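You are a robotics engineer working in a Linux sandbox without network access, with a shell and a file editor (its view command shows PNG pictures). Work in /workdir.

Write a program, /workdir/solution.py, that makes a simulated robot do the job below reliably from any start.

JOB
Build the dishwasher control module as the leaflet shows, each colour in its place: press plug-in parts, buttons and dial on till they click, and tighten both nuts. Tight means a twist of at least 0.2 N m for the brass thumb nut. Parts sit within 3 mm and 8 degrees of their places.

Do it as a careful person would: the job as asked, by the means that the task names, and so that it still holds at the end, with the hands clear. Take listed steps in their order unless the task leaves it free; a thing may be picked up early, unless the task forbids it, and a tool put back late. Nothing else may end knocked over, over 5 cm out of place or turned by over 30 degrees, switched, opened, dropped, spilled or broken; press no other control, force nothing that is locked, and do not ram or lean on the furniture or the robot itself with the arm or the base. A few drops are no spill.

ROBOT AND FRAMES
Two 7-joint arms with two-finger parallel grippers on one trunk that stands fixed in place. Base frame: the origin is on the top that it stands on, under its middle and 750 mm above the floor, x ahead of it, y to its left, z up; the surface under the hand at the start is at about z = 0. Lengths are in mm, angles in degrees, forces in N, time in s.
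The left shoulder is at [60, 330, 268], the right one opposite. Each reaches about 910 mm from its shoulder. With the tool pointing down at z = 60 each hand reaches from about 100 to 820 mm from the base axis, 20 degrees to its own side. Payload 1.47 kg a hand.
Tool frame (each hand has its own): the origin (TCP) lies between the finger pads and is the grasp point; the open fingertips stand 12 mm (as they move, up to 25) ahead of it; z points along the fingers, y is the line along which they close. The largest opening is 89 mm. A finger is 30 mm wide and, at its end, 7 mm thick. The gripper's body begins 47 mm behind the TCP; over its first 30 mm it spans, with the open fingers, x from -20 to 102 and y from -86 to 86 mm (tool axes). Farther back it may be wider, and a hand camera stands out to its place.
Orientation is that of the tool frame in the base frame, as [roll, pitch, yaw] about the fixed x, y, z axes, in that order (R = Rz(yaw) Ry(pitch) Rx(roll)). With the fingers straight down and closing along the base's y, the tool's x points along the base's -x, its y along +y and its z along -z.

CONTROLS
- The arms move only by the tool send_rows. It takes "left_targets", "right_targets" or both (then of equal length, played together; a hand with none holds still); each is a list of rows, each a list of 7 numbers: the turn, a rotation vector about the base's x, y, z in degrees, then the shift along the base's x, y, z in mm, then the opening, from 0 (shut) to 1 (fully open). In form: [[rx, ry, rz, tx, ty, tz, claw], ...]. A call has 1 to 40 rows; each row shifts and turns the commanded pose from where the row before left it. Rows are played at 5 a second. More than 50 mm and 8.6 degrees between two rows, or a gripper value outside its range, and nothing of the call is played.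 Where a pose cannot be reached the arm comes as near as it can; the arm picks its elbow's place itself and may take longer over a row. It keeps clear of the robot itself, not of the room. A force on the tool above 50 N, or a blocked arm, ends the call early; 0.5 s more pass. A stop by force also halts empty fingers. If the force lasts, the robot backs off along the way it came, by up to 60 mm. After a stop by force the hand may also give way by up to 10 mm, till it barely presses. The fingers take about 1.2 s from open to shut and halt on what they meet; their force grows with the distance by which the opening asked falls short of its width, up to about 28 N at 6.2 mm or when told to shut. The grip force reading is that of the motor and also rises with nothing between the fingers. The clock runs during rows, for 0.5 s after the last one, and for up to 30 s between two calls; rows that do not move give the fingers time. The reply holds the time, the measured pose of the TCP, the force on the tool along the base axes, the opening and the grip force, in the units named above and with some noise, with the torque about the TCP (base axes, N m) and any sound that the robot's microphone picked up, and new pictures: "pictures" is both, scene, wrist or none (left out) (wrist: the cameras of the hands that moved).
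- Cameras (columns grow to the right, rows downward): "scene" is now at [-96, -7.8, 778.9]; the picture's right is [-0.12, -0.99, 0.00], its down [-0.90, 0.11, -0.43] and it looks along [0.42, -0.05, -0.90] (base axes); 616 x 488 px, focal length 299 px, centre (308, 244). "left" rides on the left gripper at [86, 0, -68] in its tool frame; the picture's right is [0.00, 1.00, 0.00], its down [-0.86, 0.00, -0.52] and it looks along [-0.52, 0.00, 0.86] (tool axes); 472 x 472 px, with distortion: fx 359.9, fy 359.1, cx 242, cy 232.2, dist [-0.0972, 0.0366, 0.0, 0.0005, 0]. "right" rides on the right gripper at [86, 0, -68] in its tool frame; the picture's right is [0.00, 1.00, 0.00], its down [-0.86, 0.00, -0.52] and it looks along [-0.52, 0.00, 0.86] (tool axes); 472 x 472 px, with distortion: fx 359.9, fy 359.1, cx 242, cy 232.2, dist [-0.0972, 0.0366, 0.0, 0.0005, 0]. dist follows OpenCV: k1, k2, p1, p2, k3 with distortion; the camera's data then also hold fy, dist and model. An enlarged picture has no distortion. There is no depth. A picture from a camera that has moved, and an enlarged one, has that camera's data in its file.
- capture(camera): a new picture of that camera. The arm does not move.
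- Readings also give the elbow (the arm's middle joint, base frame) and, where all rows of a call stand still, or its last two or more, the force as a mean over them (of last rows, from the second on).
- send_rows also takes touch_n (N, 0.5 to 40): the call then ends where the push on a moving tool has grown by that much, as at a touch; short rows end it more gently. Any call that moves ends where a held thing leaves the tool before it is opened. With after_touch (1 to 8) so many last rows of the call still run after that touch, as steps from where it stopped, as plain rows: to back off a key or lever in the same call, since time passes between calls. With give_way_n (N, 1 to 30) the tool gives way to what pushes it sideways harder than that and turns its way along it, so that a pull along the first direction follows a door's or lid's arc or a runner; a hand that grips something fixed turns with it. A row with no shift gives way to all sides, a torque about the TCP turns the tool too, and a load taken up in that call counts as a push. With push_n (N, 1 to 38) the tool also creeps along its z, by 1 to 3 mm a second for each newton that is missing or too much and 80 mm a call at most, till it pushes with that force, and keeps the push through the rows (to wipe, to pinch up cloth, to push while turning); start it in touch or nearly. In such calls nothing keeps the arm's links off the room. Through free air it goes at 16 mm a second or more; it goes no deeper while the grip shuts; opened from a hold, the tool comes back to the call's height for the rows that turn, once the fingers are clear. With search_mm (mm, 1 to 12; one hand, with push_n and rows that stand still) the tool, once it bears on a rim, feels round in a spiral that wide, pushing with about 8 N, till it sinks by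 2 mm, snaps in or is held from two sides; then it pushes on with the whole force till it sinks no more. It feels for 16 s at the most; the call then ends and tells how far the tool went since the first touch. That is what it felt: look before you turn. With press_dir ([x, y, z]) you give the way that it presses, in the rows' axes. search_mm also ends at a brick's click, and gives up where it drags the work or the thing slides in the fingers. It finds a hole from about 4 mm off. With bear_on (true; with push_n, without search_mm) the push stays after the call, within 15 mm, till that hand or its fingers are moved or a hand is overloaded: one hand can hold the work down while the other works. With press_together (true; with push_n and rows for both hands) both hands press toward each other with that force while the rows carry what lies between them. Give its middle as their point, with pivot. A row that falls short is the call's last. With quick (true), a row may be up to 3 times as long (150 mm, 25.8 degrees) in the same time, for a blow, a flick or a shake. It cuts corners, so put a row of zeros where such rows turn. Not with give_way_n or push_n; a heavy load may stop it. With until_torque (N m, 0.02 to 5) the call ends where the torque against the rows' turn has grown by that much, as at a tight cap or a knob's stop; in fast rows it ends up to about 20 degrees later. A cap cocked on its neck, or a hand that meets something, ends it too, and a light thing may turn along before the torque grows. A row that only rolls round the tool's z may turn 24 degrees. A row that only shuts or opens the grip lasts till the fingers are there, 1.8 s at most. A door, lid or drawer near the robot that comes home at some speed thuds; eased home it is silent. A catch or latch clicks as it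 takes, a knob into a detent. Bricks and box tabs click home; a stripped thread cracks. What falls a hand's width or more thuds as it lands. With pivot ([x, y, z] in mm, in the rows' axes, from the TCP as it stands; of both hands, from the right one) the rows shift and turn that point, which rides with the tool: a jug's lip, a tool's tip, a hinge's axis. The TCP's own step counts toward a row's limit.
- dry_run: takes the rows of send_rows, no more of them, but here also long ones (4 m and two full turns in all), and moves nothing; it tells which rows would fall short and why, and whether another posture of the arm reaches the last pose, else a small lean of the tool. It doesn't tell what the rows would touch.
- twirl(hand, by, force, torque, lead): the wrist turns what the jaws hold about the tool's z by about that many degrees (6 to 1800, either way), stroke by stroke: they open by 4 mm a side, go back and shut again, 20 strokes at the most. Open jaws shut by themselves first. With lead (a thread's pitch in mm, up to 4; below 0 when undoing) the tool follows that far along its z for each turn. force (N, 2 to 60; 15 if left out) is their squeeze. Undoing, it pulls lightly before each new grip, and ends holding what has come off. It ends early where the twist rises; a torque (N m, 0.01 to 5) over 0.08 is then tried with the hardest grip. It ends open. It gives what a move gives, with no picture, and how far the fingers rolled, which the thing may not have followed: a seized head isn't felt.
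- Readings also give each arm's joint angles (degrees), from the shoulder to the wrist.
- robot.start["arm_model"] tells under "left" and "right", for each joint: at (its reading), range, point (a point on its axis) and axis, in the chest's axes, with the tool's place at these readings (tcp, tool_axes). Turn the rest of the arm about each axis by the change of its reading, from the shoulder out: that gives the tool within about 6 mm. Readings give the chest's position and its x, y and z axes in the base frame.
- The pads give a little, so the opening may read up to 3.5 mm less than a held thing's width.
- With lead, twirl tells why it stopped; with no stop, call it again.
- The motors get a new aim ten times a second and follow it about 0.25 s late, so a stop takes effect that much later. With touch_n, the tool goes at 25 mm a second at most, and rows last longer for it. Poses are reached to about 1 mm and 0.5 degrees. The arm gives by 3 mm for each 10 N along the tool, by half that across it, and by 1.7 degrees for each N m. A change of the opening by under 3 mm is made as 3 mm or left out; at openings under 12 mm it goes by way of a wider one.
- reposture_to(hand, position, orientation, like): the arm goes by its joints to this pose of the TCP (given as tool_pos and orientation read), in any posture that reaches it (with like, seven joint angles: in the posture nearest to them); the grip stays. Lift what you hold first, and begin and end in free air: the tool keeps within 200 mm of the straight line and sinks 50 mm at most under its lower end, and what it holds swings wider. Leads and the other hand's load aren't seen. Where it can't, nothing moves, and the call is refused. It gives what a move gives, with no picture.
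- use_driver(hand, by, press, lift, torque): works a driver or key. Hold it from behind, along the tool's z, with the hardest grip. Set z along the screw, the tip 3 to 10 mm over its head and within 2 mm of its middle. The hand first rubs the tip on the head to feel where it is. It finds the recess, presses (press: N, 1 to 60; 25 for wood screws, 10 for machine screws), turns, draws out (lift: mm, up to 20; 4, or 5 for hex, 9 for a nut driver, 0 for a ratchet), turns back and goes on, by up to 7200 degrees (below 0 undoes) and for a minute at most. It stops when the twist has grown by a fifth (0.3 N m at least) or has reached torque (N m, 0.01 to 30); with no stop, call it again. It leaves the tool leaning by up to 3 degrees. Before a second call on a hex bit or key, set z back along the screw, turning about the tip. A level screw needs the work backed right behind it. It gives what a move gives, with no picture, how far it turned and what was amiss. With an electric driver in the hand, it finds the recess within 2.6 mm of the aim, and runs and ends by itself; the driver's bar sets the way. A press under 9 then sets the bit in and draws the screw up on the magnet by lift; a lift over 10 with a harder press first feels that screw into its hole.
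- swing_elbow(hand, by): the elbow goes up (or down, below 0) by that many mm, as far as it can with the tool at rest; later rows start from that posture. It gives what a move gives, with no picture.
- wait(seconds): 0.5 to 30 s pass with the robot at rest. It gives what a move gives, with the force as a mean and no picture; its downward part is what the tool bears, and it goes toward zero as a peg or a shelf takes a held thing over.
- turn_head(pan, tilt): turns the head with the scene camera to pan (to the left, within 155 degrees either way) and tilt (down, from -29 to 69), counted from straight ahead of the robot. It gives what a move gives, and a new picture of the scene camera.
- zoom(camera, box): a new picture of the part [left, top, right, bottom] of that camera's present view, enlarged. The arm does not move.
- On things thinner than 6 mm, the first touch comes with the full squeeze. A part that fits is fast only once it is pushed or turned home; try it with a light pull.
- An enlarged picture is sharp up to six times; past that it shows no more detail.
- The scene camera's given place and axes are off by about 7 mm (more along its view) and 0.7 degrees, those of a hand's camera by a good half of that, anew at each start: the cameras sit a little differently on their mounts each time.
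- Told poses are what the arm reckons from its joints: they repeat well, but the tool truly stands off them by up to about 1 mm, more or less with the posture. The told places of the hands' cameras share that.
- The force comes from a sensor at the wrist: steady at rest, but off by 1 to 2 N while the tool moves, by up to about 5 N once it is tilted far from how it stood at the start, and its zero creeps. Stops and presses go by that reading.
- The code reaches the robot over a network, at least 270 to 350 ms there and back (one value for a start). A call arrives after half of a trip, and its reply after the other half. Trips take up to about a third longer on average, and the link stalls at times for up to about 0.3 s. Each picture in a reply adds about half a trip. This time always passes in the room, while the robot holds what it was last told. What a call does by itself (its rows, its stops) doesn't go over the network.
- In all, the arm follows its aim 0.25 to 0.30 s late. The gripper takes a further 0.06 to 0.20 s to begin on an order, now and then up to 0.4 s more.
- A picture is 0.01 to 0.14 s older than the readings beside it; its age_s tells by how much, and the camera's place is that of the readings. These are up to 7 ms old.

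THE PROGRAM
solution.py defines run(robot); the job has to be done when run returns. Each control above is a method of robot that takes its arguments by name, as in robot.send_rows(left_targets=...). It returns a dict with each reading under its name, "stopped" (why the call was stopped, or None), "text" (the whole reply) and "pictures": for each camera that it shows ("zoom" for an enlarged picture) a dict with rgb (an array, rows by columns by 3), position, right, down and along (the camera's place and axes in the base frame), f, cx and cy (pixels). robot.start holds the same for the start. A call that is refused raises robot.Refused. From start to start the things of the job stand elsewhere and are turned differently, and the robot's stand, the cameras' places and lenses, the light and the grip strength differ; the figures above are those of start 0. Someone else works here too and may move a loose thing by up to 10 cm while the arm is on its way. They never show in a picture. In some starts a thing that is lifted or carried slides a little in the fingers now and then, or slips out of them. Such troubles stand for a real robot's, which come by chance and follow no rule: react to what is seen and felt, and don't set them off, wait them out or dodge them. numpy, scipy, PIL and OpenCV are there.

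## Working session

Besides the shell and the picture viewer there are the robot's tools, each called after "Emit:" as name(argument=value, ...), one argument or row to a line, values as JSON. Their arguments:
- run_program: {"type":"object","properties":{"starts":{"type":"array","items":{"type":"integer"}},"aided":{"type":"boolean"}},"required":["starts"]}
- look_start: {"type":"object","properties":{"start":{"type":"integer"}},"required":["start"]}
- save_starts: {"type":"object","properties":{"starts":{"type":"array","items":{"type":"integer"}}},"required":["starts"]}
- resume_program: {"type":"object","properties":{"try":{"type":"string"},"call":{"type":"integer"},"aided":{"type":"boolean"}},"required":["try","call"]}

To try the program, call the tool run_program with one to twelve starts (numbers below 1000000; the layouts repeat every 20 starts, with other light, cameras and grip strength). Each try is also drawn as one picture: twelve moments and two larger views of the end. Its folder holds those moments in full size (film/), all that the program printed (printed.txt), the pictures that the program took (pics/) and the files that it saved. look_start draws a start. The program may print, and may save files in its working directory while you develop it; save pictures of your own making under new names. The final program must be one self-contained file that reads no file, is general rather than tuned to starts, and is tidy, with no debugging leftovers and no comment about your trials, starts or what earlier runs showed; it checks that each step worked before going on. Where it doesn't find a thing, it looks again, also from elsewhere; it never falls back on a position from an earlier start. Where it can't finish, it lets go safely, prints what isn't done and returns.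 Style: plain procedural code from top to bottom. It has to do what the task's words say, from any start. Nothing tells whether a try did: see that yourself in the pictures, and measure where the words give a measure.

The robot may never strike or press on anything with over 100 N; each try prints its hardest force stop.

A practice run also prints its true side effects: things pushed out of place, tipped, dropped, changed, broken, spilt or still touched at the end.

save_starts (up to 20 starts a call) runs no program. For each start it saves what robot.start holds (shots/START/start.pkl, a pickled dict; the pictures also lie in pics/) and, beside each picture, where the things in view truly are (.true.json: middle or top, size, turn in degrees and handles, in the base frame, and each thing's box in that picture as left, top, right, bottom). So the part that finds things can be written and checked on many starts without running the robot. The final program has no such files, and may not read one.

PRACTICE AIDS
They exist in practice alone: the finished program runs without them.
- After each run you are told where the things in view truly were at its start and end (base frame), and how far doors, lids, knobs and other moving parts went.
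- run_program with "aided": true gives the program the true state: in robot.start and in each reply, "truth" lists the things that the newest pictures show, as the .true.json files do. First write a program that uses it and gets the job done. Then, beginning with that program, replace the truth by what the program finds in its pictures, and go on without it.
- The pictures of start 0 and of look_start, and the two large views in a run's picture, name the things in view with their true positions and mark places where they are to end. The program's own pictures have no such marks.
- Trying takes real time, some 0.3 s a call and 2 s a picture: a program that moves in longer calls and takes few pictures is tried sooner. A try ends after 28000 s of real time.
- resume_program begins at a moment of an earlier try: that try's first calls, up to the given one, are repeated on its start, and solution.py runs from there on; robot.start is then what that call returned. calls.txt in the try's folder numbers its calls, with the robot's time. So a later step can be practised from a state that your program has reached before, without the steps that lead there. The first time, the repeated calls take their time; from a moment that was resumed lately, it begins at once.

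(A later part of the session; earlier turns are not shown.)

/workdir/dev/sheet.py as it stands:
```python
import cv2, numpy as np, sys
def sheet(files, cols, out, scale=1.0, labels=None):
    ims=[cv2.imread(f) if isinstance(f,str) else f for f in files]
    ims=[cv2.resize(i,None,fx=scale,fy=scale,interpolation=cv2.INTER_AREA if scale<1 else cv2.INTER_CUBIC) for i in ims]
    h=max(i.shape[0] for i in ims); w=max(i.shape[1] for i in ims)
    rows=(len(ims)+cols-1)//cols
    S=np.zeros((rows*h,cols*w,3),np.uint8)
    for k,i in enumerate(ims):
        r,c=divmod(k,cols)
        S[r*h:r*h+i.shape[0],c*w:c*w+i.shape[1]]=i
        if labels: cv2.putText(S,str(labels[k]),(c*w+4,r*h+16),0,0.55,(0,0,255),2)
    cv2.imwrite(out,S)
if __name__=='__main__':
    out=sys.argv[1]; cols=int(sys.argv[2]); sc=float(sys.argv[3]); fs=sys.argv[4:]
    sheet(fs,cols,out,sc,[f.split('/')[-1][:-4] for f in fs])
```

View /workdir/dev/s1.png

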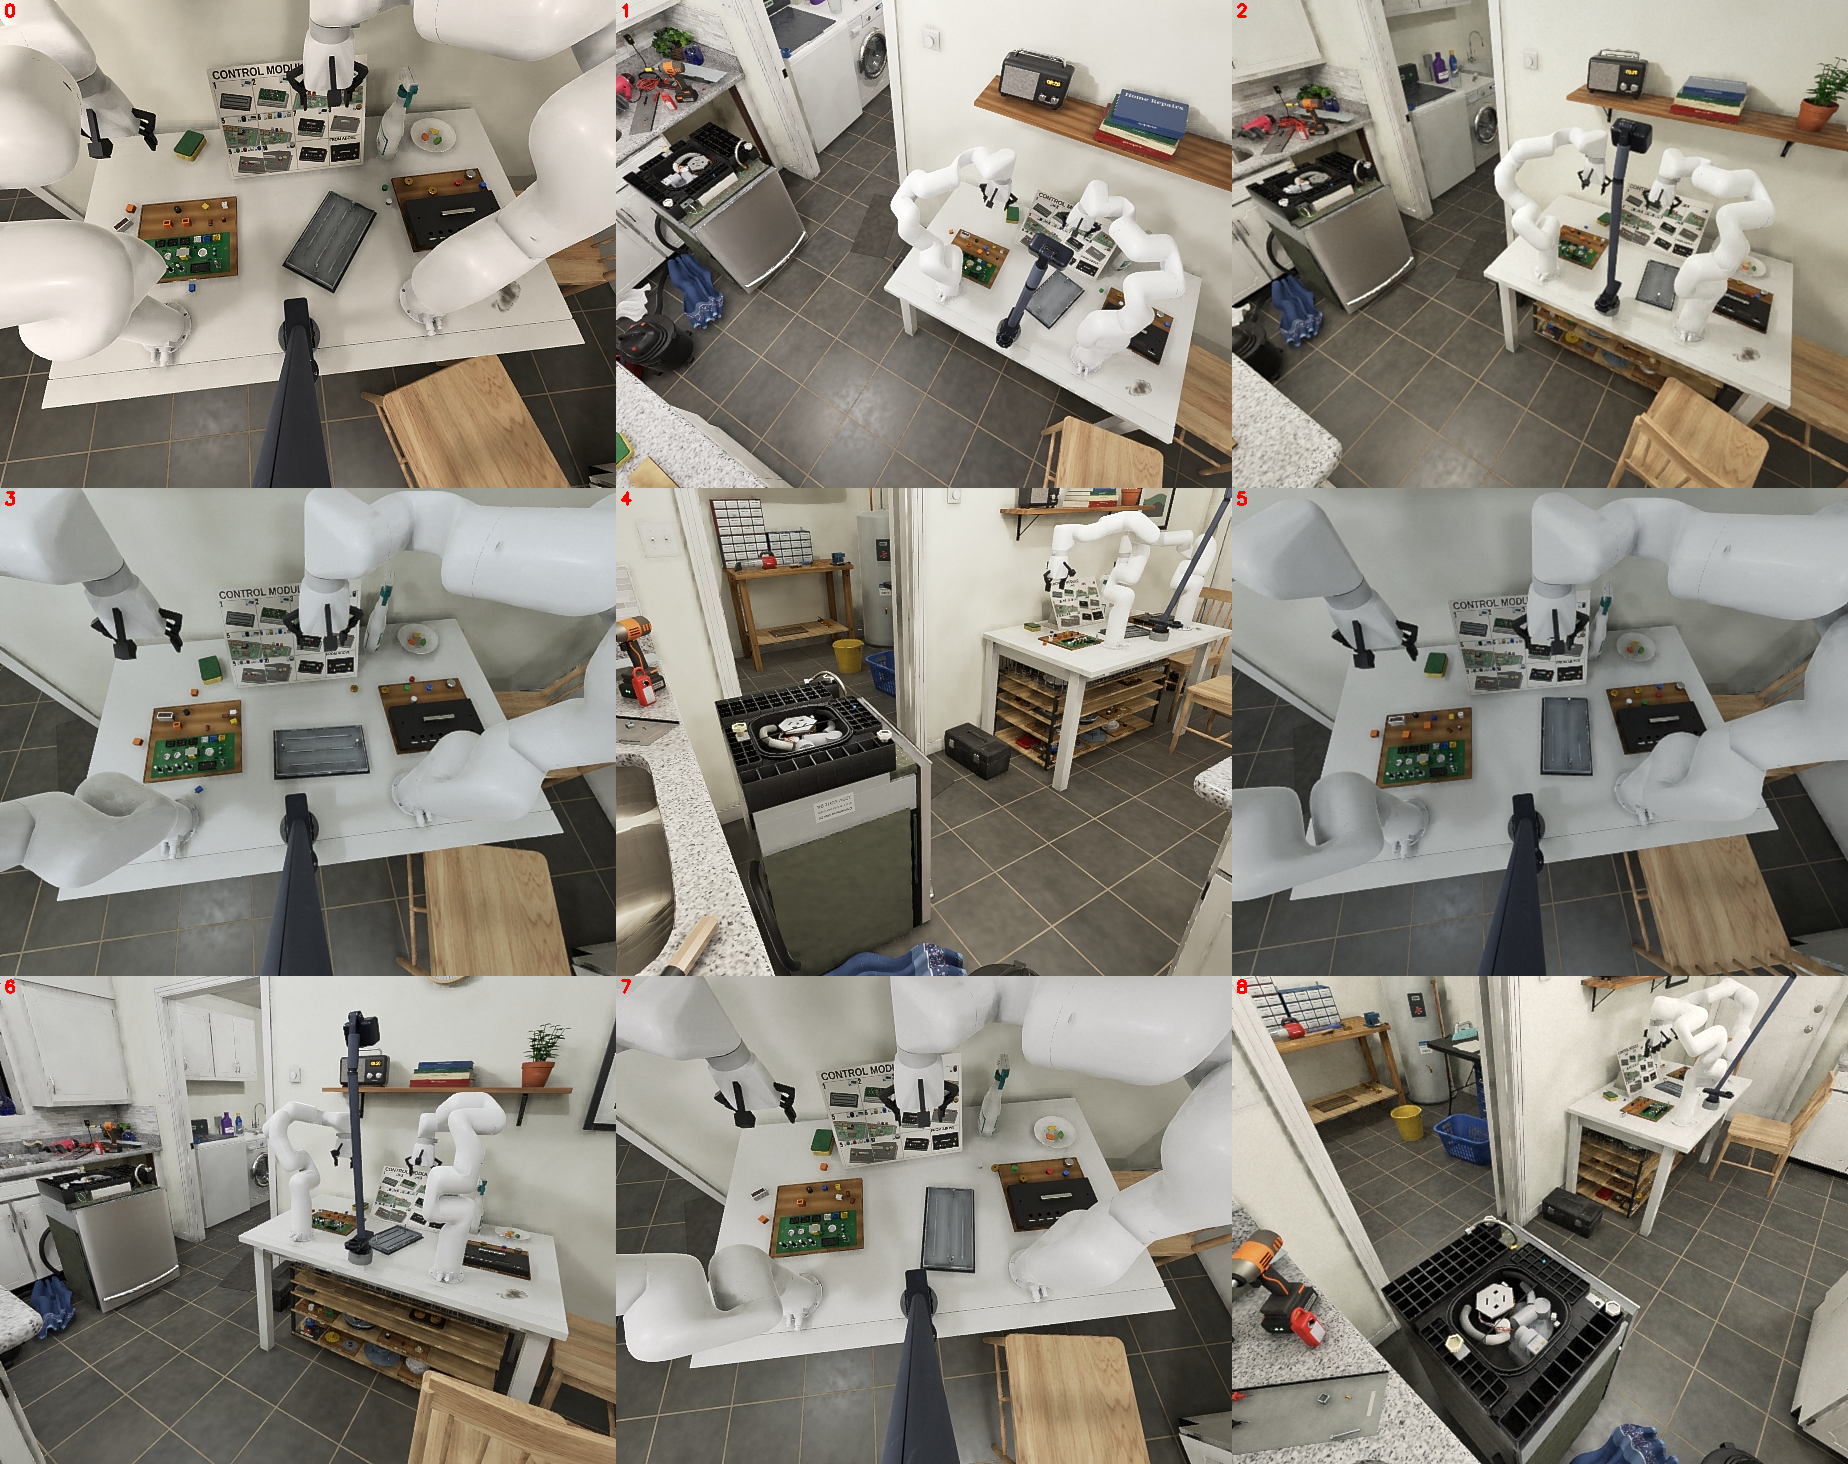

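View /workdir/dev/s2.png

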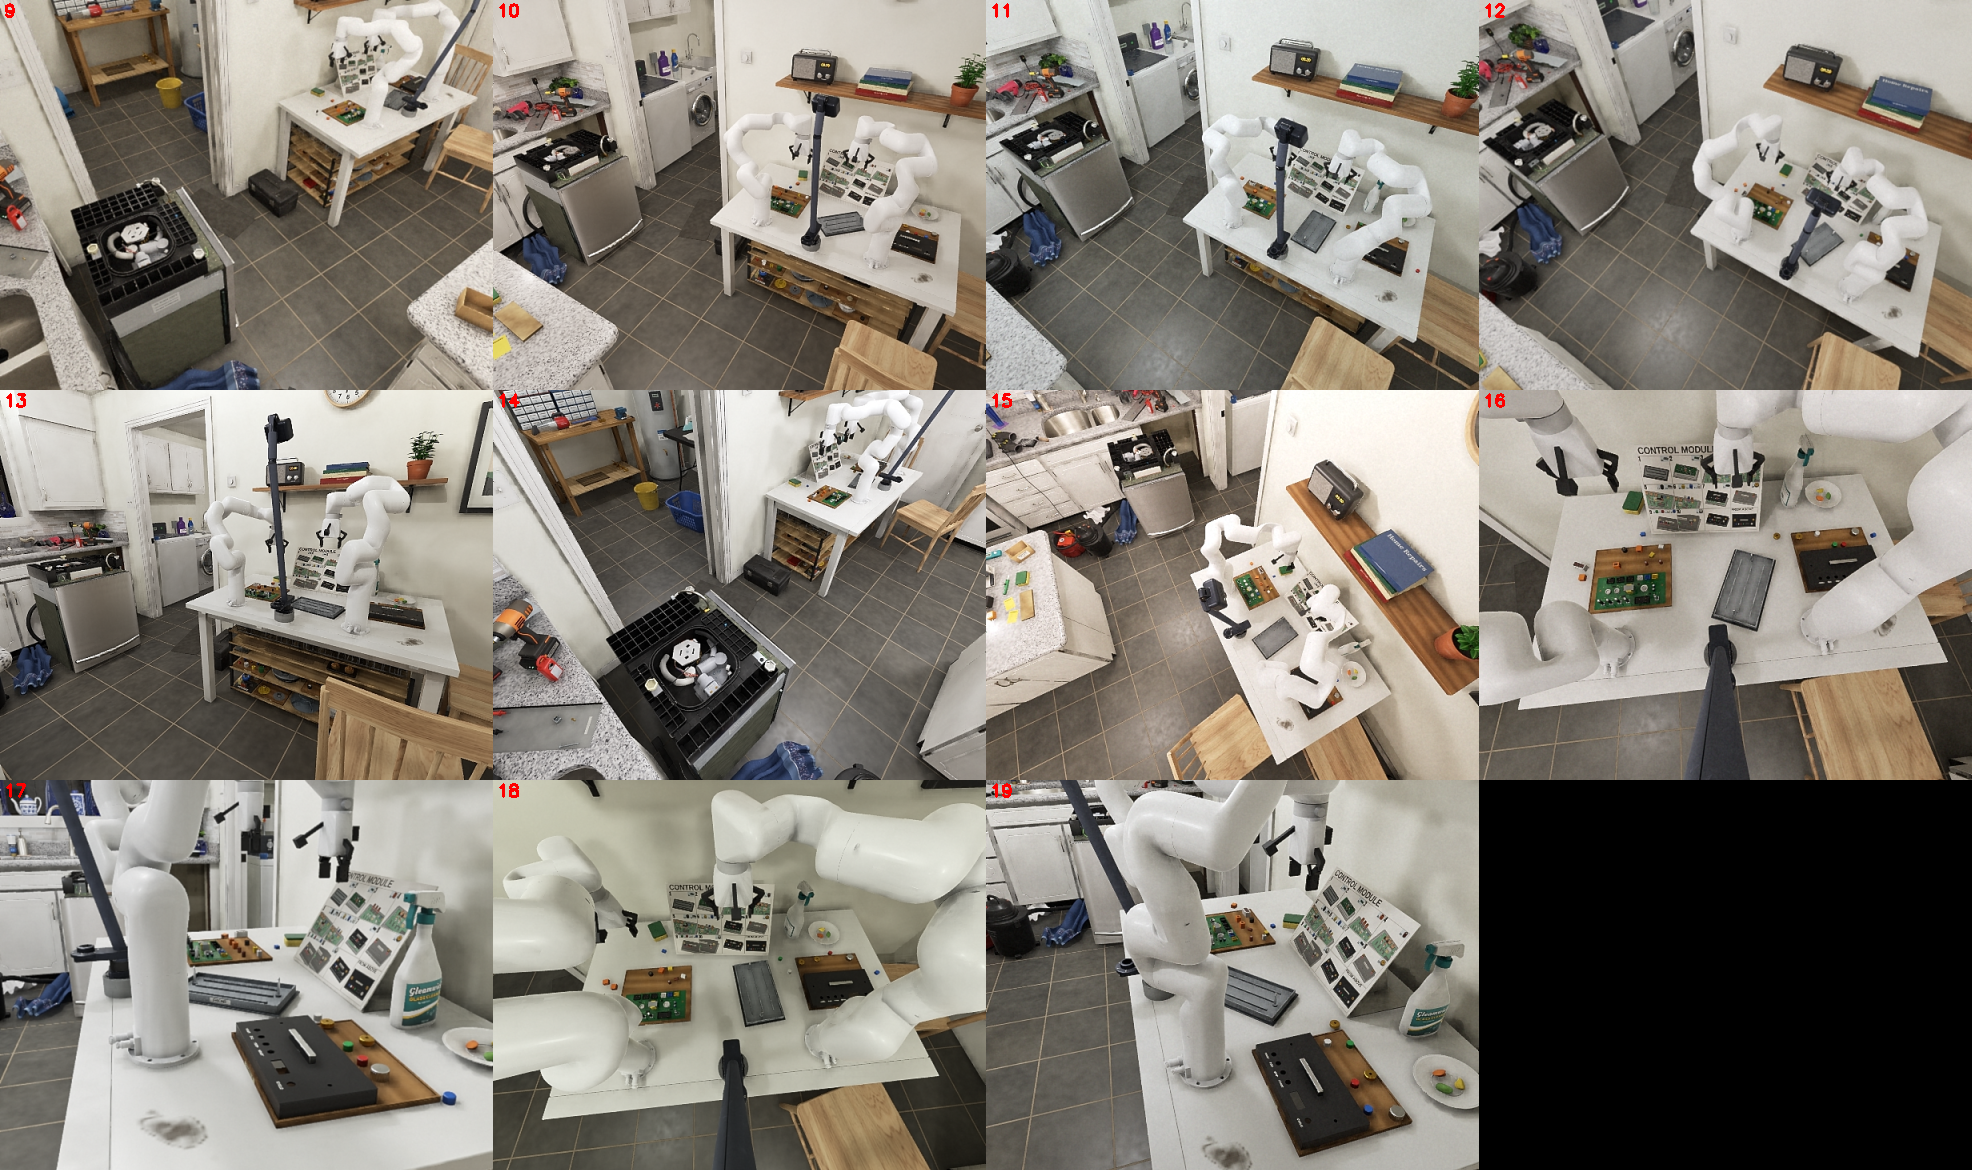

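```bash
cd /workdir; python3 -c "
import json,glob,collections
T=collections.defaultdict(list)
for i in range(20):
    seen=set()
    for f in glob.glob(f'shots/{i}/pics/*.true.json'):
        for t in json.load(open(f))['things']:
            k=(t['name'],tuple(t.get('centre',t.get('top',[]))))
            if k in seen: continue
            seen.add(k)
            T[t['name']].append((i,t))
for n,L in T.items():
    print(n, L[0][1]['size'], set(k for _,t in L for k in t))
    print('   '+' | '.join(f\"{i}:{','.join(str(int(c)) for c in t['centre'])} y{int(t['yaw'])} t{t['tilt']}\" for i,t in L))
"
```

```text
control housing [280.0, 160.0, 59.0] {'box', 'name', 'tilt', 'yaw', 'size', 'centre', 'foot_top_z'}
   0:261,-117,30 y144 t0 | 1:258,-117,30 y-17 t0 | 2:247,-158,30 y-175 t0 | 3:218,-85,30 y-93 t0 | 4:170,59,30 y77 t0 | 5:274,-156,30 y171 t0 | 6:251,-55,30 y-18 t0 | 7:219,-116,30 y170 t0 | 8:273,-106,30 y-14 t0 | 9:182,-88,30 y-75 t0 | 10:257,-97,30 y133 t0 | 11:245,-110,30 y-5 t0 | 12:221,-87,30 y155 t0 | 13:211,-96,30 y81 t0 | 14:177,38,30 y99 t0 | 15:200,-141,30 y-170 t0 | 16:222,-108,30 y-23 t0 | 17:244,-103,30 y-38 t0 | 18:283,-121,30 y5 t0 | 19:233,-89,30 y131 t0
green circuit board [240.0, 120.0, 43.0] {'box', 'name', 'tilt', 'yaw', 'size', 'centre', 'foot_top_z'}
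   0:251,290,30 y-90 t0 | 1:222,297,30 y-89 t0 | 2:251,290,30 y-90 t0 | 3:251,290,30 y-90 t0 | 4:201,440,30 y-90 t0 | 5:236,287,30 y-91 t0 | 6:251,290,30 y-90 t0 | 7:251,290,30 y-90 t0 | 8:251,290,30 y-90 t0 | 9:201,340,30 y-90 t0 | 10:251,290,30 y-90 t0 | 11:251,290,30 y-90 t0 | 12:251,290,30 y-90 t0 | 13:251,290,30 y-90 t0 | 14:201,440,30 y-90 t0 | 15:201,240,30 y-90 t0 | 16:251,290,30 y-90 t0 | 17:251,290,30 y-90 t0 | 18:251,290,30 y-90 t0 | 19:251,290,30 y-90 t0
control fascia [264.0, 144.0, 42.0] {'box', 'name', 'tilt', 'yaw', 'size', 'centre', 'foot_top_z'}
   0:276,-477,29 y-88 t0 | 1:269,-463,29 y-93 t0 | 2:274,-471,29 y-93 t0 | 3:259,-455,29 y-90 t0 | 4:220,-324,29 y-92 t0 | 5:259,-470,29 y-90 t0 | 6:260,-461,29 y-88 t0 | 7:259,-455,29 y-90 t0 | 8:268,-472,29 y-98 t0 | 9:233,-412,29 y-87 t0 | 10:259,-455,29 y-90 t0 | 11:274,-449,29 y-90 t0 | 12:282,-467,29 y-91 t0 | 13:285,-461,29 y-88 t0 | 14:225,-305,29 y-86 t0 | 15:209,-505,29 y-90 t0 | 16:259,-455,29 y-90 t0 | 17:263,-451,29 y-92 t0 | 18:259,-455,29 y-90 t0 | 19:259,-455,29 y-90 t0
plug-in relay [20.0, 16.0, 22.0] {'box', 'name', 'tilt', 'yaw', 'size', 'centre', 'foot_top_z'}
   0:421,462,8 y74 t90 | 0:349,342,19 y-90 t0 | 0:349,290,19 y-90 t0 | 1:356,473,8 y46 t90 | 1:318,352,19 y-89 t0 | 1:312,288,16 y79 t90 | 2:349,394,19 y-90 t0 | 2:397,359,16 y-48 t90 | 2:356,282,16 y-155 t90 | 3:314,463,8 y164 t90 | 3:349,342,19 y-90 t0 | 3:477,303,8 y-97 t90 | 4:282,624,8 y126 t90 | 4:299,492,19 y-90 t0 | 4:299,440,19 y-90 t0 | 5:350,456,8 y92 t90 | 5:328,350,16 y84 t90 | 5:354,284,16 y92 t90 | 7:310,462,8 y138 t90 | 7:349,342,19 y-90 t0 | 7:490,280,8 y76 t90 | 8:374,414,16 y1 t90 | 8:349,342,19 y-90 t0 | 8:349,290,19 y-90 t0 | 9:272,518,8 y116 t90 | 9:299,392,19 y-90 t0 | 9:441,312,8 y-167 t90 | 10:406,396,16 y110 t90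 | 10:349,342,19 y-90 t0 | 10:533,291,8 y78 t90 | 11:341,336,16 y-27 t90 | 11:404,284,16 y-1 t90 | 12:379,480,8 y139 t90 | 12:309,510,8 y-162 t90 | 12:444,308,8 y-169 t90 | 13:349,342,19 y-90 t0 | 13:511,318,8 y-95 t90 | 14:336,615,8 y-135 t90 | 14:299,492,19 y-90 t0 | 14:316,425,16 y75 t90 | 15:319,428,8 y-160 t90 | 15:300,303,16 y56 t90 | 15:299,240,19 y-90 t0 | 16:319,466,8 y84 t90 | 16:349,342,19 y-90 t0 | 16:414,266,16 y-96 t90 | 17:356,469,8 y-49 t90 | 17:349,342,19 y-90 t0 | 17:349,290,19 y-90 t0 | 18:352,466,8 y-90 t90 | 18:378,504,8 y-173 t90 | 18:410,276,16 y64 t90 | 19:374,482,8 y134 t90 | 19:349,342,19 y-90 t0 | 19:349,290,19 y-90 t0
round board fuse [12.0, 12.0, 18.0] {'box', 'name', 'tilt', 'yaw', 'size', 'centre', 'foot_top_z'}
   0:344,224,14 y-179 t90 | 0:349,186,17 y-90 t0 | 1:321,248,17 y-89 t0 | 1:322,196,17 y-89 t0 | 2:349,238,17 y-90 t0 | 2:365,173,14 y161 t90 | 3:333,252,14 y28 t90 | 3:371,198,14 y118 t90 | 5:330,216,14 y106 t90 | 5:333,183,17 y-91 t0 | 7:341,180,14 y-32 t90 | 7:370,195,14 y23 t90 | 8:349,238,17 y-90 t0 | 8:349,186,17 y-90 t0 | 9:299,288,17 y-90 t0 | 9:299,236,17 y-90 t0 | 10:361,240,14 y-111 t90 | 10:354,175,14 y78 t90 | 11:349,215,14 y96 t90 | 11:349,186,17 y-90 t0 | 12:349,238,17 y-90 t0 | 12:371,211,14 y161 t90 | 13:349,238,17 y-90 t0 | 13:390,186,14 y116 t90 | 14:301,374,14 y-50 t90 | 14:354,403,14 y180 t90 | 15:299,188,17 y-90 t0 | 15:335,202,14 y178 t90 | 16:349,238,17 y-90 t0 | 16:349,186,17 y-90 t0 | 17:349,238,17 y-90 t0 | 17:349,186,17 y-90 t0 | 18:349,238,17 y-90 t0 | 18:364,211,14 y-155 t90 | 19:368,256,14 y-61 t90 | 19:349,186,17 y-90 t0
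timer display [46.0, 20.0, 22.0] {'box', 'name', 'tilt', 'yaw', 'size', 'centre', 'foot_top_z'}
   0:364,474,11 y-47 t0 | 1:365,397,19 y-89 t0 | 2:321,477,11 y-83 t0 | 3:386,381,19 y83 t0 | 4:315,546,19 y-45 t0 | 5:383,382,19 y-91 t0 | 7:403,484,11 y-60 t0 | 8:374,483,11 y-103 t0 | 9:370,532,11 y130 t0 | 10:333,480,11 y78 t0 | 11:397,386,19 y-90 t0 | 12:306,451,11 y-3 t0 | 13:397,386,19 y-90 t0 | 14:347,536,19 y-90 t0 | 15:347,336,19 y-90 t0 | 16:365,479,11 y-114 t0 | 17:417,474,11 y-167 t0 | 18:306,474,11 y78 t0 | 19:397,386,19 y-90 t0
board buzzer [18.0, 18.0, 17.0] {'box', 'name', 'tilt', 'yaw', 'size', 'centre', 'foot_top_z'}
   0:397,320,17 y-90 t0 | 1:367,331,17 y-89 t0 | 2:397,320,17 y-90 t0 | 3:397,320,17 y-90 t0 | 4:347,470,17 y-90 t0 | 5:400,328,17 y36 t0 | 6:397,320,17 y-90 t0 | 7:397,320,17 y-90 t0 | 8:397,320,17 y-90 t0 | 9:347,370,17 y-90 t0 | 10:397,320,17 y-90 t0 | 11:397,320,17 y-90 t0 | 12:397,320,17 y-90 t0 | 13:397,320,17 y-90 t0 | 14:347,470,17 y-90 t0 | 15:347,270,17 y-90 t0 | 16:415,321,17 y4 t0 | 17:397,320,17 y-90 t0 | 18:397,320,17 y-90 t0 | 19:397,320,17 y-90 t0
white coding plug [14.0, 12.0, 18.0] {'box', 'name', 'tilt', 'yaw', 'size', 'centre', 'foot_top_z'}
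   0:397,182,17 y-90 t0 | 1:370,193,17 y-89 t0 | 2:397,182,17 y-90 t0 | 3:379,173,14 y-178 t90 | 5:381,178,17 y-91 t0 | 6:397,182,17 y-90 t0 | 7:360,223,14 y-12 t90 | 8:397,182,17 y-90 t0 | 9:328,247,14 y-19 t90 | 10:401,173,14 y-2 t90 | 11:397,182,17 y-90 t0 | 12:393,173,14 y134 t90 | 13:418,180,14 y-172 t90 | 14:314,340,14 y-6 t90 | 15:319,163,14 y-173 t90 | 16:415,185,14 y169 t90 | 17:397,182,17 y-90 t0 | 18:375,182,14 y-19 t90 | 19:397,182,17 y-90 t0
blue coding plug [14.0, 12.0, 18.0] {'box', 'name', 'tilt', 'yaw', 'size', 'centre', 'foot_top_z'}
   0:157,270,6 y-89 t90 | 1:349,272,14 y61 t90 | 2:475,312,6 y163 t90 | 3:143,271,6 y-146 t90 | 4:429,413,6 y-32 t90 | 5:382,266,17 y-91 t0 | 6:468,289,6 y95 t90 | 7:397,270,17 y-90 t0 | 8:480,266,6 y-169 t90 | 9:283,328,14 y-150 t90 | 10:471,318,6 y74 t90 | 11:492,261,6 y23 t90 | 12:509,259,6 y-154 t90 | 13:513,263,6 y-26 t90 | 14:484,413,6 y-114 t90 | 15:421,257,6 y83 t90 | 16:487,258,6 y-179 t90 | 17:488,280,6 y-174 t90 | 18:521,278,6 y155 t90 | 19:466,270,6 y10 t90
yellow coding plug [14.0, 12.0, 18.0] {'box', 'name', 'tilt', 'yaw', 'size', 'centre', 'foot_top_z'}
   0:399,239,14 y139 t90 | 1:369,237,17 y-89 t0 | 2:397,226,17 y-90 t0 | 3:346,171,14 y-162 t90 | 4:347,376,17 y-90 t0 | 5:378,209,14 y-85 t90 | 6:397,226,17 y-90 t0 | 7:397,226,17 y-90 t0 | 8:397,226,17 y-90 t0 | 9:357,261,14 y-67 t90 | 10:397,226,17 y-90 t0 | 11:414,227,14 y-157 t90 | 12:397,226,17 y-90 t0 | 13:397,226,17 y-90 t0 | 14:347,376,17 y-90 t0 | 15:347,176,17 y-90 t0 | 16:383,219,14 y-128 t90 | 17:397,226,17 y-90 t0 | 18:418,240,14 y7 t90 | 19:417,212,14 y8 t90
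brass thumb nut [26.0, 25.0, 15.0] {'box', 'name', 'tilt', 'yaw', 'size', 'centre', 'foot_top_z'}
   0:420,-376,16 y-88 t0 | 0:377,-441,16 y-90 t0 | 1:420,-376,16 y-93 t0 | 2:426,-479,16 y0 t0 | 3:428,-231,8 y119 t0 | 3:404,-329,16 y-87 t0 | 5:404,-350,16 y-25 t0 | 5:405,-436,16 y-90 t0 | 6:372,-252,8 y-78 t0 | 7:358,-384,16 y178 t0 | 7:416,-305,10 y-148 t21 | 8:427,-263,8 y-24 t0 | 9:375,-201,8 y22 t0 | 10:405,-359,16 y-90 t0 | 11:372,-270,8 y-76 t0 | 13:428,-237,8 y-157 t0 | 13:423,-283,8 y-1 t0 | 14:322,-114,8 y-88 t0 | 15:353,-286,8 y36 t0 | 15:363,-431,16 y-178 t0 | 16:404,-338,16 y-24 t0 | 16:421,-257,8 y-65 t0 | 17:374,-336,16 y8 t0 | 17:410,-421,16 y-92 t0 | 18:397,-333,16 y-179 t0 | 18:407,-406,16 y-133 t0 | 19:408,-473,16 y40 t0 | 19:420,-292,8 y-4 t0
blue button cap [18.0, 18.0, 13.0] {'box', 'name', 'tilt', 'yaw', 'size', 'centre', 'foot_top_z'}
   0:384,-600,15 y21 t0 | 3:399,-480,15 y-176 t0 | 7:365,-533,15 y-90 t0 | 16:387,-629,9 y16 t90 | 17:443,-598,7 y-114 t0 | 18:323,-655,7 y-22 t0 | 19:355,-549,15 y-11 t0
cycle dial [28.0, 28.0, 18.0] {'box', 'name', 'tilt', 'yaw', 'size', 'centre', 'foot_top_z'}
   1:412,-554,17 y-91 t0 | 2:412,-580,17 y-93 t0 | 6:408,-556,17 y-88 t0 | 10:408,-568,17 y-95 t0 | 11:418,-549,17 y-90 t0 | 12:424,-569,17 y-91 t0 | 13:432,-556,17 y-88 t0
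control module leaflet [420.0, 193.0, 265.0] {'box', 'name', 'tilt', 'yaw', 'size', 'centre', 'foot_top_z'}
   1:545,-52,133 y-92 t0 | 6:552,-65,133 y-93 t0 | 8:565,-13,133 y-93 t0 | 9:536,-5,133 y-88 t0 | 12:568,-59,133 y-95 t0 | 14:551,87,133 y-91 t0
green button cap [18.0, 18.0, 13.0] {'name', 'tilt', 'yaw', 'size', 'centre', 'foot_top_z'}
   2:427,-283,7 y135 t0 | 10:424,-298,7 y-77 t0 | 11:425,-328,15 y59 t0 | 14:363,-175,15 y180 t0 | 15:331,-338,7 y34 t0
spray bottle [111.0, 58.0, 270.0] {'box', 'name', 'tilt', 'yaw', 'size', 'centre', 'foot_top_z'}
   4:550,-188,135 y4 t0 | 6:578,-360,135 y12 t0 | 8:560,-332,135 y-18 t0 | 9:536,-289,135 y31 t0
carrot top [36.0, 22.0, 14.0] {'name', 'tilt', 'yaw', 'size', 'centre', 'foot_top_z'}
   4:517,-352,12 y-176 t9
lemon peel [36.0, 22.0, 14.0] {'name', 'tilt', 'yaw', 'size', 'centre', 'foot_top_z'}
   4:542,-389,13 y64 t6
scrap saucer [150.0, 148.0, 20.0] {'name', 'tilt', 'yaw', 'size', 'centre', 'foot_top_z'}
   4:520,-378,10 y-26 t0
celery stub [36.0, 22.0, 14.0] {'name', 'tilt', 'yaw', 'size', 'centre', 'foot_top_z'}
   4:500,-391,12 y-56 t8
fascia parts board [280.0, 250.0, 11.0] {'box', 'name', 'tilt', 'yaw', 'size', 'centre', 'foot_top_z'}
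   4:266,-326,6 y-92 t0
red button cap [18.0, 18.0, 13.0] {'box', 'name', 'tilt', 'yaw', 'size', 'centre', 'foot_top_z'}
   5:380,-504,15 y-99 t0Traceback (most recent call last):
  File "<string>", line 13, in <module>
    print(n, L[0][1]['size'], set(k for _,t in L for k in t))
             ~~~~~~~^^^^^^^^
KeyError: 'size'
```

```bash
cd /workdir; cat > dev/base.py <<'E'
import numpy as np, cv2, time, pickle
from scipy.spatial.transform import Rotation as Rot
np.set_printoptions(precision=2, suppress=True, linewidth=200)
S = {}
def rpy(o): return Rot.from_euler('xyz', o, degrees=True).as_matrix()
def Rz(a): return Rot.from_euler('z', a, degrees=True).as_matrix()
def Ry(a): return Rot.from_euler('y', a, degrees=True).as_matrix()
def Rx(a): return Rot.from_euler('x', a, degrees=True).as_matrix()
DOWN = np.diag([-1., 1., -1.])
def note(r):
    S['r'] = r
    return r
def pose(h):
    r = S['r']
    return np.array(r[h+'_tool_pos'], float), rpy(r[h+'_orientation'])
def rows_to(h, p, R, claw, step=45., turn=8.):
    p0, R0 = pose(h)
    d = np.array(p, float) - p0
    rv = Rot.from_matrix(R @ R0.T).as_rotvec(degrees=True)
    n = max(1, int(np.ceil(max(np.linalg.norm(d)/step, np.linalg.norm(rv)/turn))))
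    return [list(rv/n) + list(d/n) + [claw]] * n
def move(robot, h, p, R, claw=1., **kw):
    rows = rows_to(h, p, R, claw)
    r = note(robot.send_rows(**{h+'_targets': [[float(x) for x in w] for w in rows]}, **kw))
    q, Q = pose(h)
    print('move', h, np.array(p), 'err', q-p, np.round(np.degrees(Rot.from_matrix(Q@R.T).magnitude()),2), 'stop', r['stopped'], 'j', r[h+'_joint angles'])
    return r
def save(name, obj):
    pickle.dump(obj, open(name+'.pkl','wb'))
E
cat > dev/e1.py <<'E'
def run(robot):
    note(robot.start)
    print([m for m in dir(robot) if not m.startswith('_')])
    R = Ry(-25) @ DOWN
    r = move(robot, 'right', [330, -55, 330], R, pictures='wrist')
    print(r['text'])
    for y in (-160, -55, 50):
      for z in (300,):
        r = move(robot, 'right', [350, y, z], R, pictures='wrist')
    r = move(robot, 'right', [300, -55, 300], R, pictures='wrist')
    for box in ([60,60,240,240],[230,60,410,240],[60,200,240,380],[230,200,410,380]):
        z = robot.zoom(camera='right', box=box)
        print(z['text'], {k:(v.shape if k=='rgb' else v) for k,v in z['pictures']['zoom'].items()})
E
cat dev/base.py dev/e1.py > solution.py
```

```text
(no output)
```

Emit:
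run_program(
  starts=[0],
)

```text
start 0: the program ran to its end; ended at 11 s after 9 calls; force stops 0; side effects: none; picture: runs/003_start0/film.png
truly, at the start (base frame, mm): control housing middle [261.0, -117.0, 30.0], turned 144.0 degrees; green circuit board middle [251.0, 290.0, 30.0], turned -90.0 degrees; control fascia middle [276.0, -477.0, 29.0], turned -88.0 degrees; plug-in relay middle [421.0, 462.0, 8.0], turned 74.0 degrees; plug-in relay middle [349.0, 342.0, 19.0], turned -90.0 degrees; plug-in relay middle [349.0, 290.0, 19.0], turned -90.0 degrees; round board fuse middle [344.0, 224.0, 14.0], turned -179.0 degrees; round board fuse middle [349.0, 186.0, 17.0], turned -90.0 degrees; timer display middle [364.0, 474.0, 11.0], turned -47.0 degrees; board buzzer middle [397.0, 320.0, 17.0], turned -90.0 degrees; white coding plug middle [397.0, 182.0, 17.0], turned -90.0 degrees; blue coding plug middle [157.0, 270.0, 6.0], turned -89.0 degrees; yellow coding plug middle [399.0, 239.0, 14.0], turned 139.0 degrees; brass thumb nut middle [420.0, -376.0, 16.0], turned -88.0 degrees; brass thumb nut middle [377.0, -441.0, 16.0], turned -90.0 degrees; blue button cap middle [384.0, -600.0, 15.0], turned 21.0 degrees
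truly, at the end (base frame, mm): control housing middle [261.0, -117.0, 30.0], turned 144.0 degrees; green circuit board middle [251.0, 290.0, 30.0], turned -90.0 degrees; control fascia middle [276.0, -477.0, 29.0], turned -88.0 degrees; plug-in relay middle [421.0, 462.0, 8.0], turned 74.0 degrees; plug-in relay middle [349.0, 342.0, 19.0], turned -90.0 degrees; plug-in relay middle [349.0, 290.0, 19.0], turned -90.0 degrees; round board fuse middle [344.0, 224.0, 14.0], turned -179.0 degrees; round board fuse middle [349.0, 186.0, 17.0], turned -90.0 degrees; timer display middle [364.0, 474.0, 11.0], turned -47.0 degrees; board buzzer middle [397.0, 320.0, 17.0], turned -90.0 degrees; white coding plug middle [397.0, 182.0, 17.0], turned -90.0 degrees; blue coding plug middle [157.0, 270.0, 6.0], turned -89.0 degrees; yellow coding plug middle [399.0, 239.0, 14.0], turned 139.0 degrees; brass thumb nut middle [420.0, -376.0, 16.0], turned -88.0 degrees; brass thumb nut middle [377.0, -441.0, 16.0], turned -90.0 degrees; white button cap middle [362.0, -305.0, 7.0], turned 177.0 degrees
['Refused', 'start']
move right [330 -55 330] err [-0.1 -0.7  0.6] 0.22 stop None j [30.3, -33.6, 20.6, 135.5, -8.8, 59.9, -127.3]
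clock: 1.7
left_tool_pos: [419.3, 330.3, 260.9]
left_orientation: [-180.0, 0.0, 180.0]
left_force: [-0.2, -0.1, 0.1]
left_wrist_torque: [0.01, -0.04, 0.0]
left_opening: 88.7
left_grip_force: 0.0
left_joint angles: [-52.6, -32.9, 43.4, 132.7, 22.9, 73.7, 159.1]
left_elbow: [12.2, 206.9, 535.1]
right_tool_pos: [329.9, -55.7, 330.6]
right_orientation: [179.9, 25.2, 180.0]
right_force: [-0.2, -0.2, -0.1]
right_wrist_torque: [0.05, -0.02, 0.04]
right_opening: 88.7
right_grip_force: 0.0
right_joint angles: [30.3, -33.6, 20.6, 135.5, -8.8, 59.9, -127.3]
right_elbow: [-54.1, -374.9, 539.0]
right joints allow a turn about the tool's z of: [290.0, -60.0]
chest position: [-0.0, 0.1, 267.8]
chest axes: [[1.0, -0.0001, 0.0], [0.0001, 1.0, 0.0], [0.0, 0.0, 1.0]]
head pan, tilt: [-6.9, 64.8]
move right [ 350 -160  300] err [ 0.3  0.7 -1.1] 0.22 stop None j [29.1, -45.7, 8.1, 150.1, -10.2, 55.3, -140.1]
move right [350 -55 300] err [0.1 0.9 0.3] 0.42 stop None j [29.4, -29.5, 20.0, 137.6, -10.9, 54.3, -126.6]
move right [350  50 300] err [ 0.2 -0.6  0.8] 0.43 stop None j [27.8, -12.1, 31.1, 121.8, -18.3, 56.5, -112.1]
move right [300 -55 300] err [-0.1 -0.7 -0.3] 0.21 stop None j [33.1, -37.1, 22.3, 142.0, -7.5, 57.7, -123.8]
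2.51 times; it has an f, cx and cy of its own {'position': array([193. , -55.5, 324.7]), 'right': array([0., 1., 0.]), 'down': array([ 0.56, -0.  ,  0.83]), 'along': array([ 0.83,  0.  , -0.56]), 'f': 902.9, 'cx': 476.8, 'cy': 451.7, 'age_s': 0.101, 'rgb': (472, 472, 3)}
2.52 times; it has an f, cx and cy of its own {'position': array([193.3, -55.2, 324.9]), 'right': array([0., 1., 0.]), 'down': array([ 0.56, -0.  ,  0.83]), 'along': array([ 0.83,  0.  , -0.56]), 'f': 906.8, 'cx': 31.5, 'cy': 451.9, 'age_s': 0.114, 'rgb': (472, 472, 3)}
2.52 times; it has an f, cx and cy of its own {'position': array([193.3, -55.2, 324.9]), 'right': array([0., 1., 0.]), 'down': array([ 0.56, -0.  ,  0.83]), 'along': array([ 0.83,  0.  , -0.56]), 'f': 907.6, 'cx': 477.0, 'cy': 83.6, 'age_s': 0.123, 'rgb': (472, 472, 3)}
2.53 times; it has an f, cx and cy of its own {'position': array([193.3, -55.2, 324.9]), 'right': array([0., 1., 0.]), 'down': array([ 0.56, -0.  ,  0.83]), 'along': array([ 0.83,  0.  , -0.56]), 'f': 912.3, 'cx': 31.2, 'cy': 83.4, 'age_s': 0.103, 'rgb': (472, 472, 3)}
```

```bash
cd /workdir; ls -R runs/003_start0; cat runs/003_start0/calls.txt; python3 -c "
import sys,glob,cv2; sys.path.insert(0,'dev')
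from sheet import sheet
fs=sorted(glob.glob('runs/003_start0/pics/*.png'))
print(fs)
fs=[f for f in fs if '000_' not in f]
sheet([cv2.imread(f)[::-1,::-1] for f in fs],3,'dev/s1.png',1.3,[f[-14:] for f in fs])
"
```

```text
runs/003_start0:
calls.txt
film
film.png
pics
printed.txt
solution.py

runs/003_start0/film:
00_0s.png
01_0s.png
02_5s.png
03_5s.png
04_5s.png
05_5s.png
06_10s.png
07_10s.png
08_10s.png
09_10s.png
10_11s.png
11_11s.png

runs/003_start0/pics:
000_left.json
000_left.png
000_right.json
000_right.png
000_scene.json
000_scene.png
001_right.json
001_right.png
002_right.json
002_right.png
003_right.json
003_right.png
005_right.json
005_right.png
006_right.json
006_right.png
007_zoom.json
007_zoom.png
008_zoom.json
008_zoom.png
009_zoom.json
009_zoom.png
010_zoom.json
010_zoom.png
1 1.7 s send_rows
2 3.3 s send_rows
3 5.0 s send_rows
4 6.6 s send_rows
5 8.3 s send_rows
6 8.8 s zoom
7 9.3 s zoom
8 9.8 s zoom
9 10.3 s zoom
['runs/003_start0/pics/000_left.png', 'runs/003_start0/pics/000_right.png', 'runs/003_start0/pics/000_scene.png', 'runs/003_start0/pics/001_right.png', 'runs/003_start0/pics/002_right.png', 'runs/003_start0/pics/003_right.png', 'runs/003_start0/pics/005_right.png', 'runs/003_start0/pics/006_right.png', 'runs/003_start0/pics/007_zoom.png', 'runs/003_start0/pics/008_zoom.png', 'runs/003_start0/pics/009_zoom.png', 'runs/003_start0/pics/010_zoom.png']
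```

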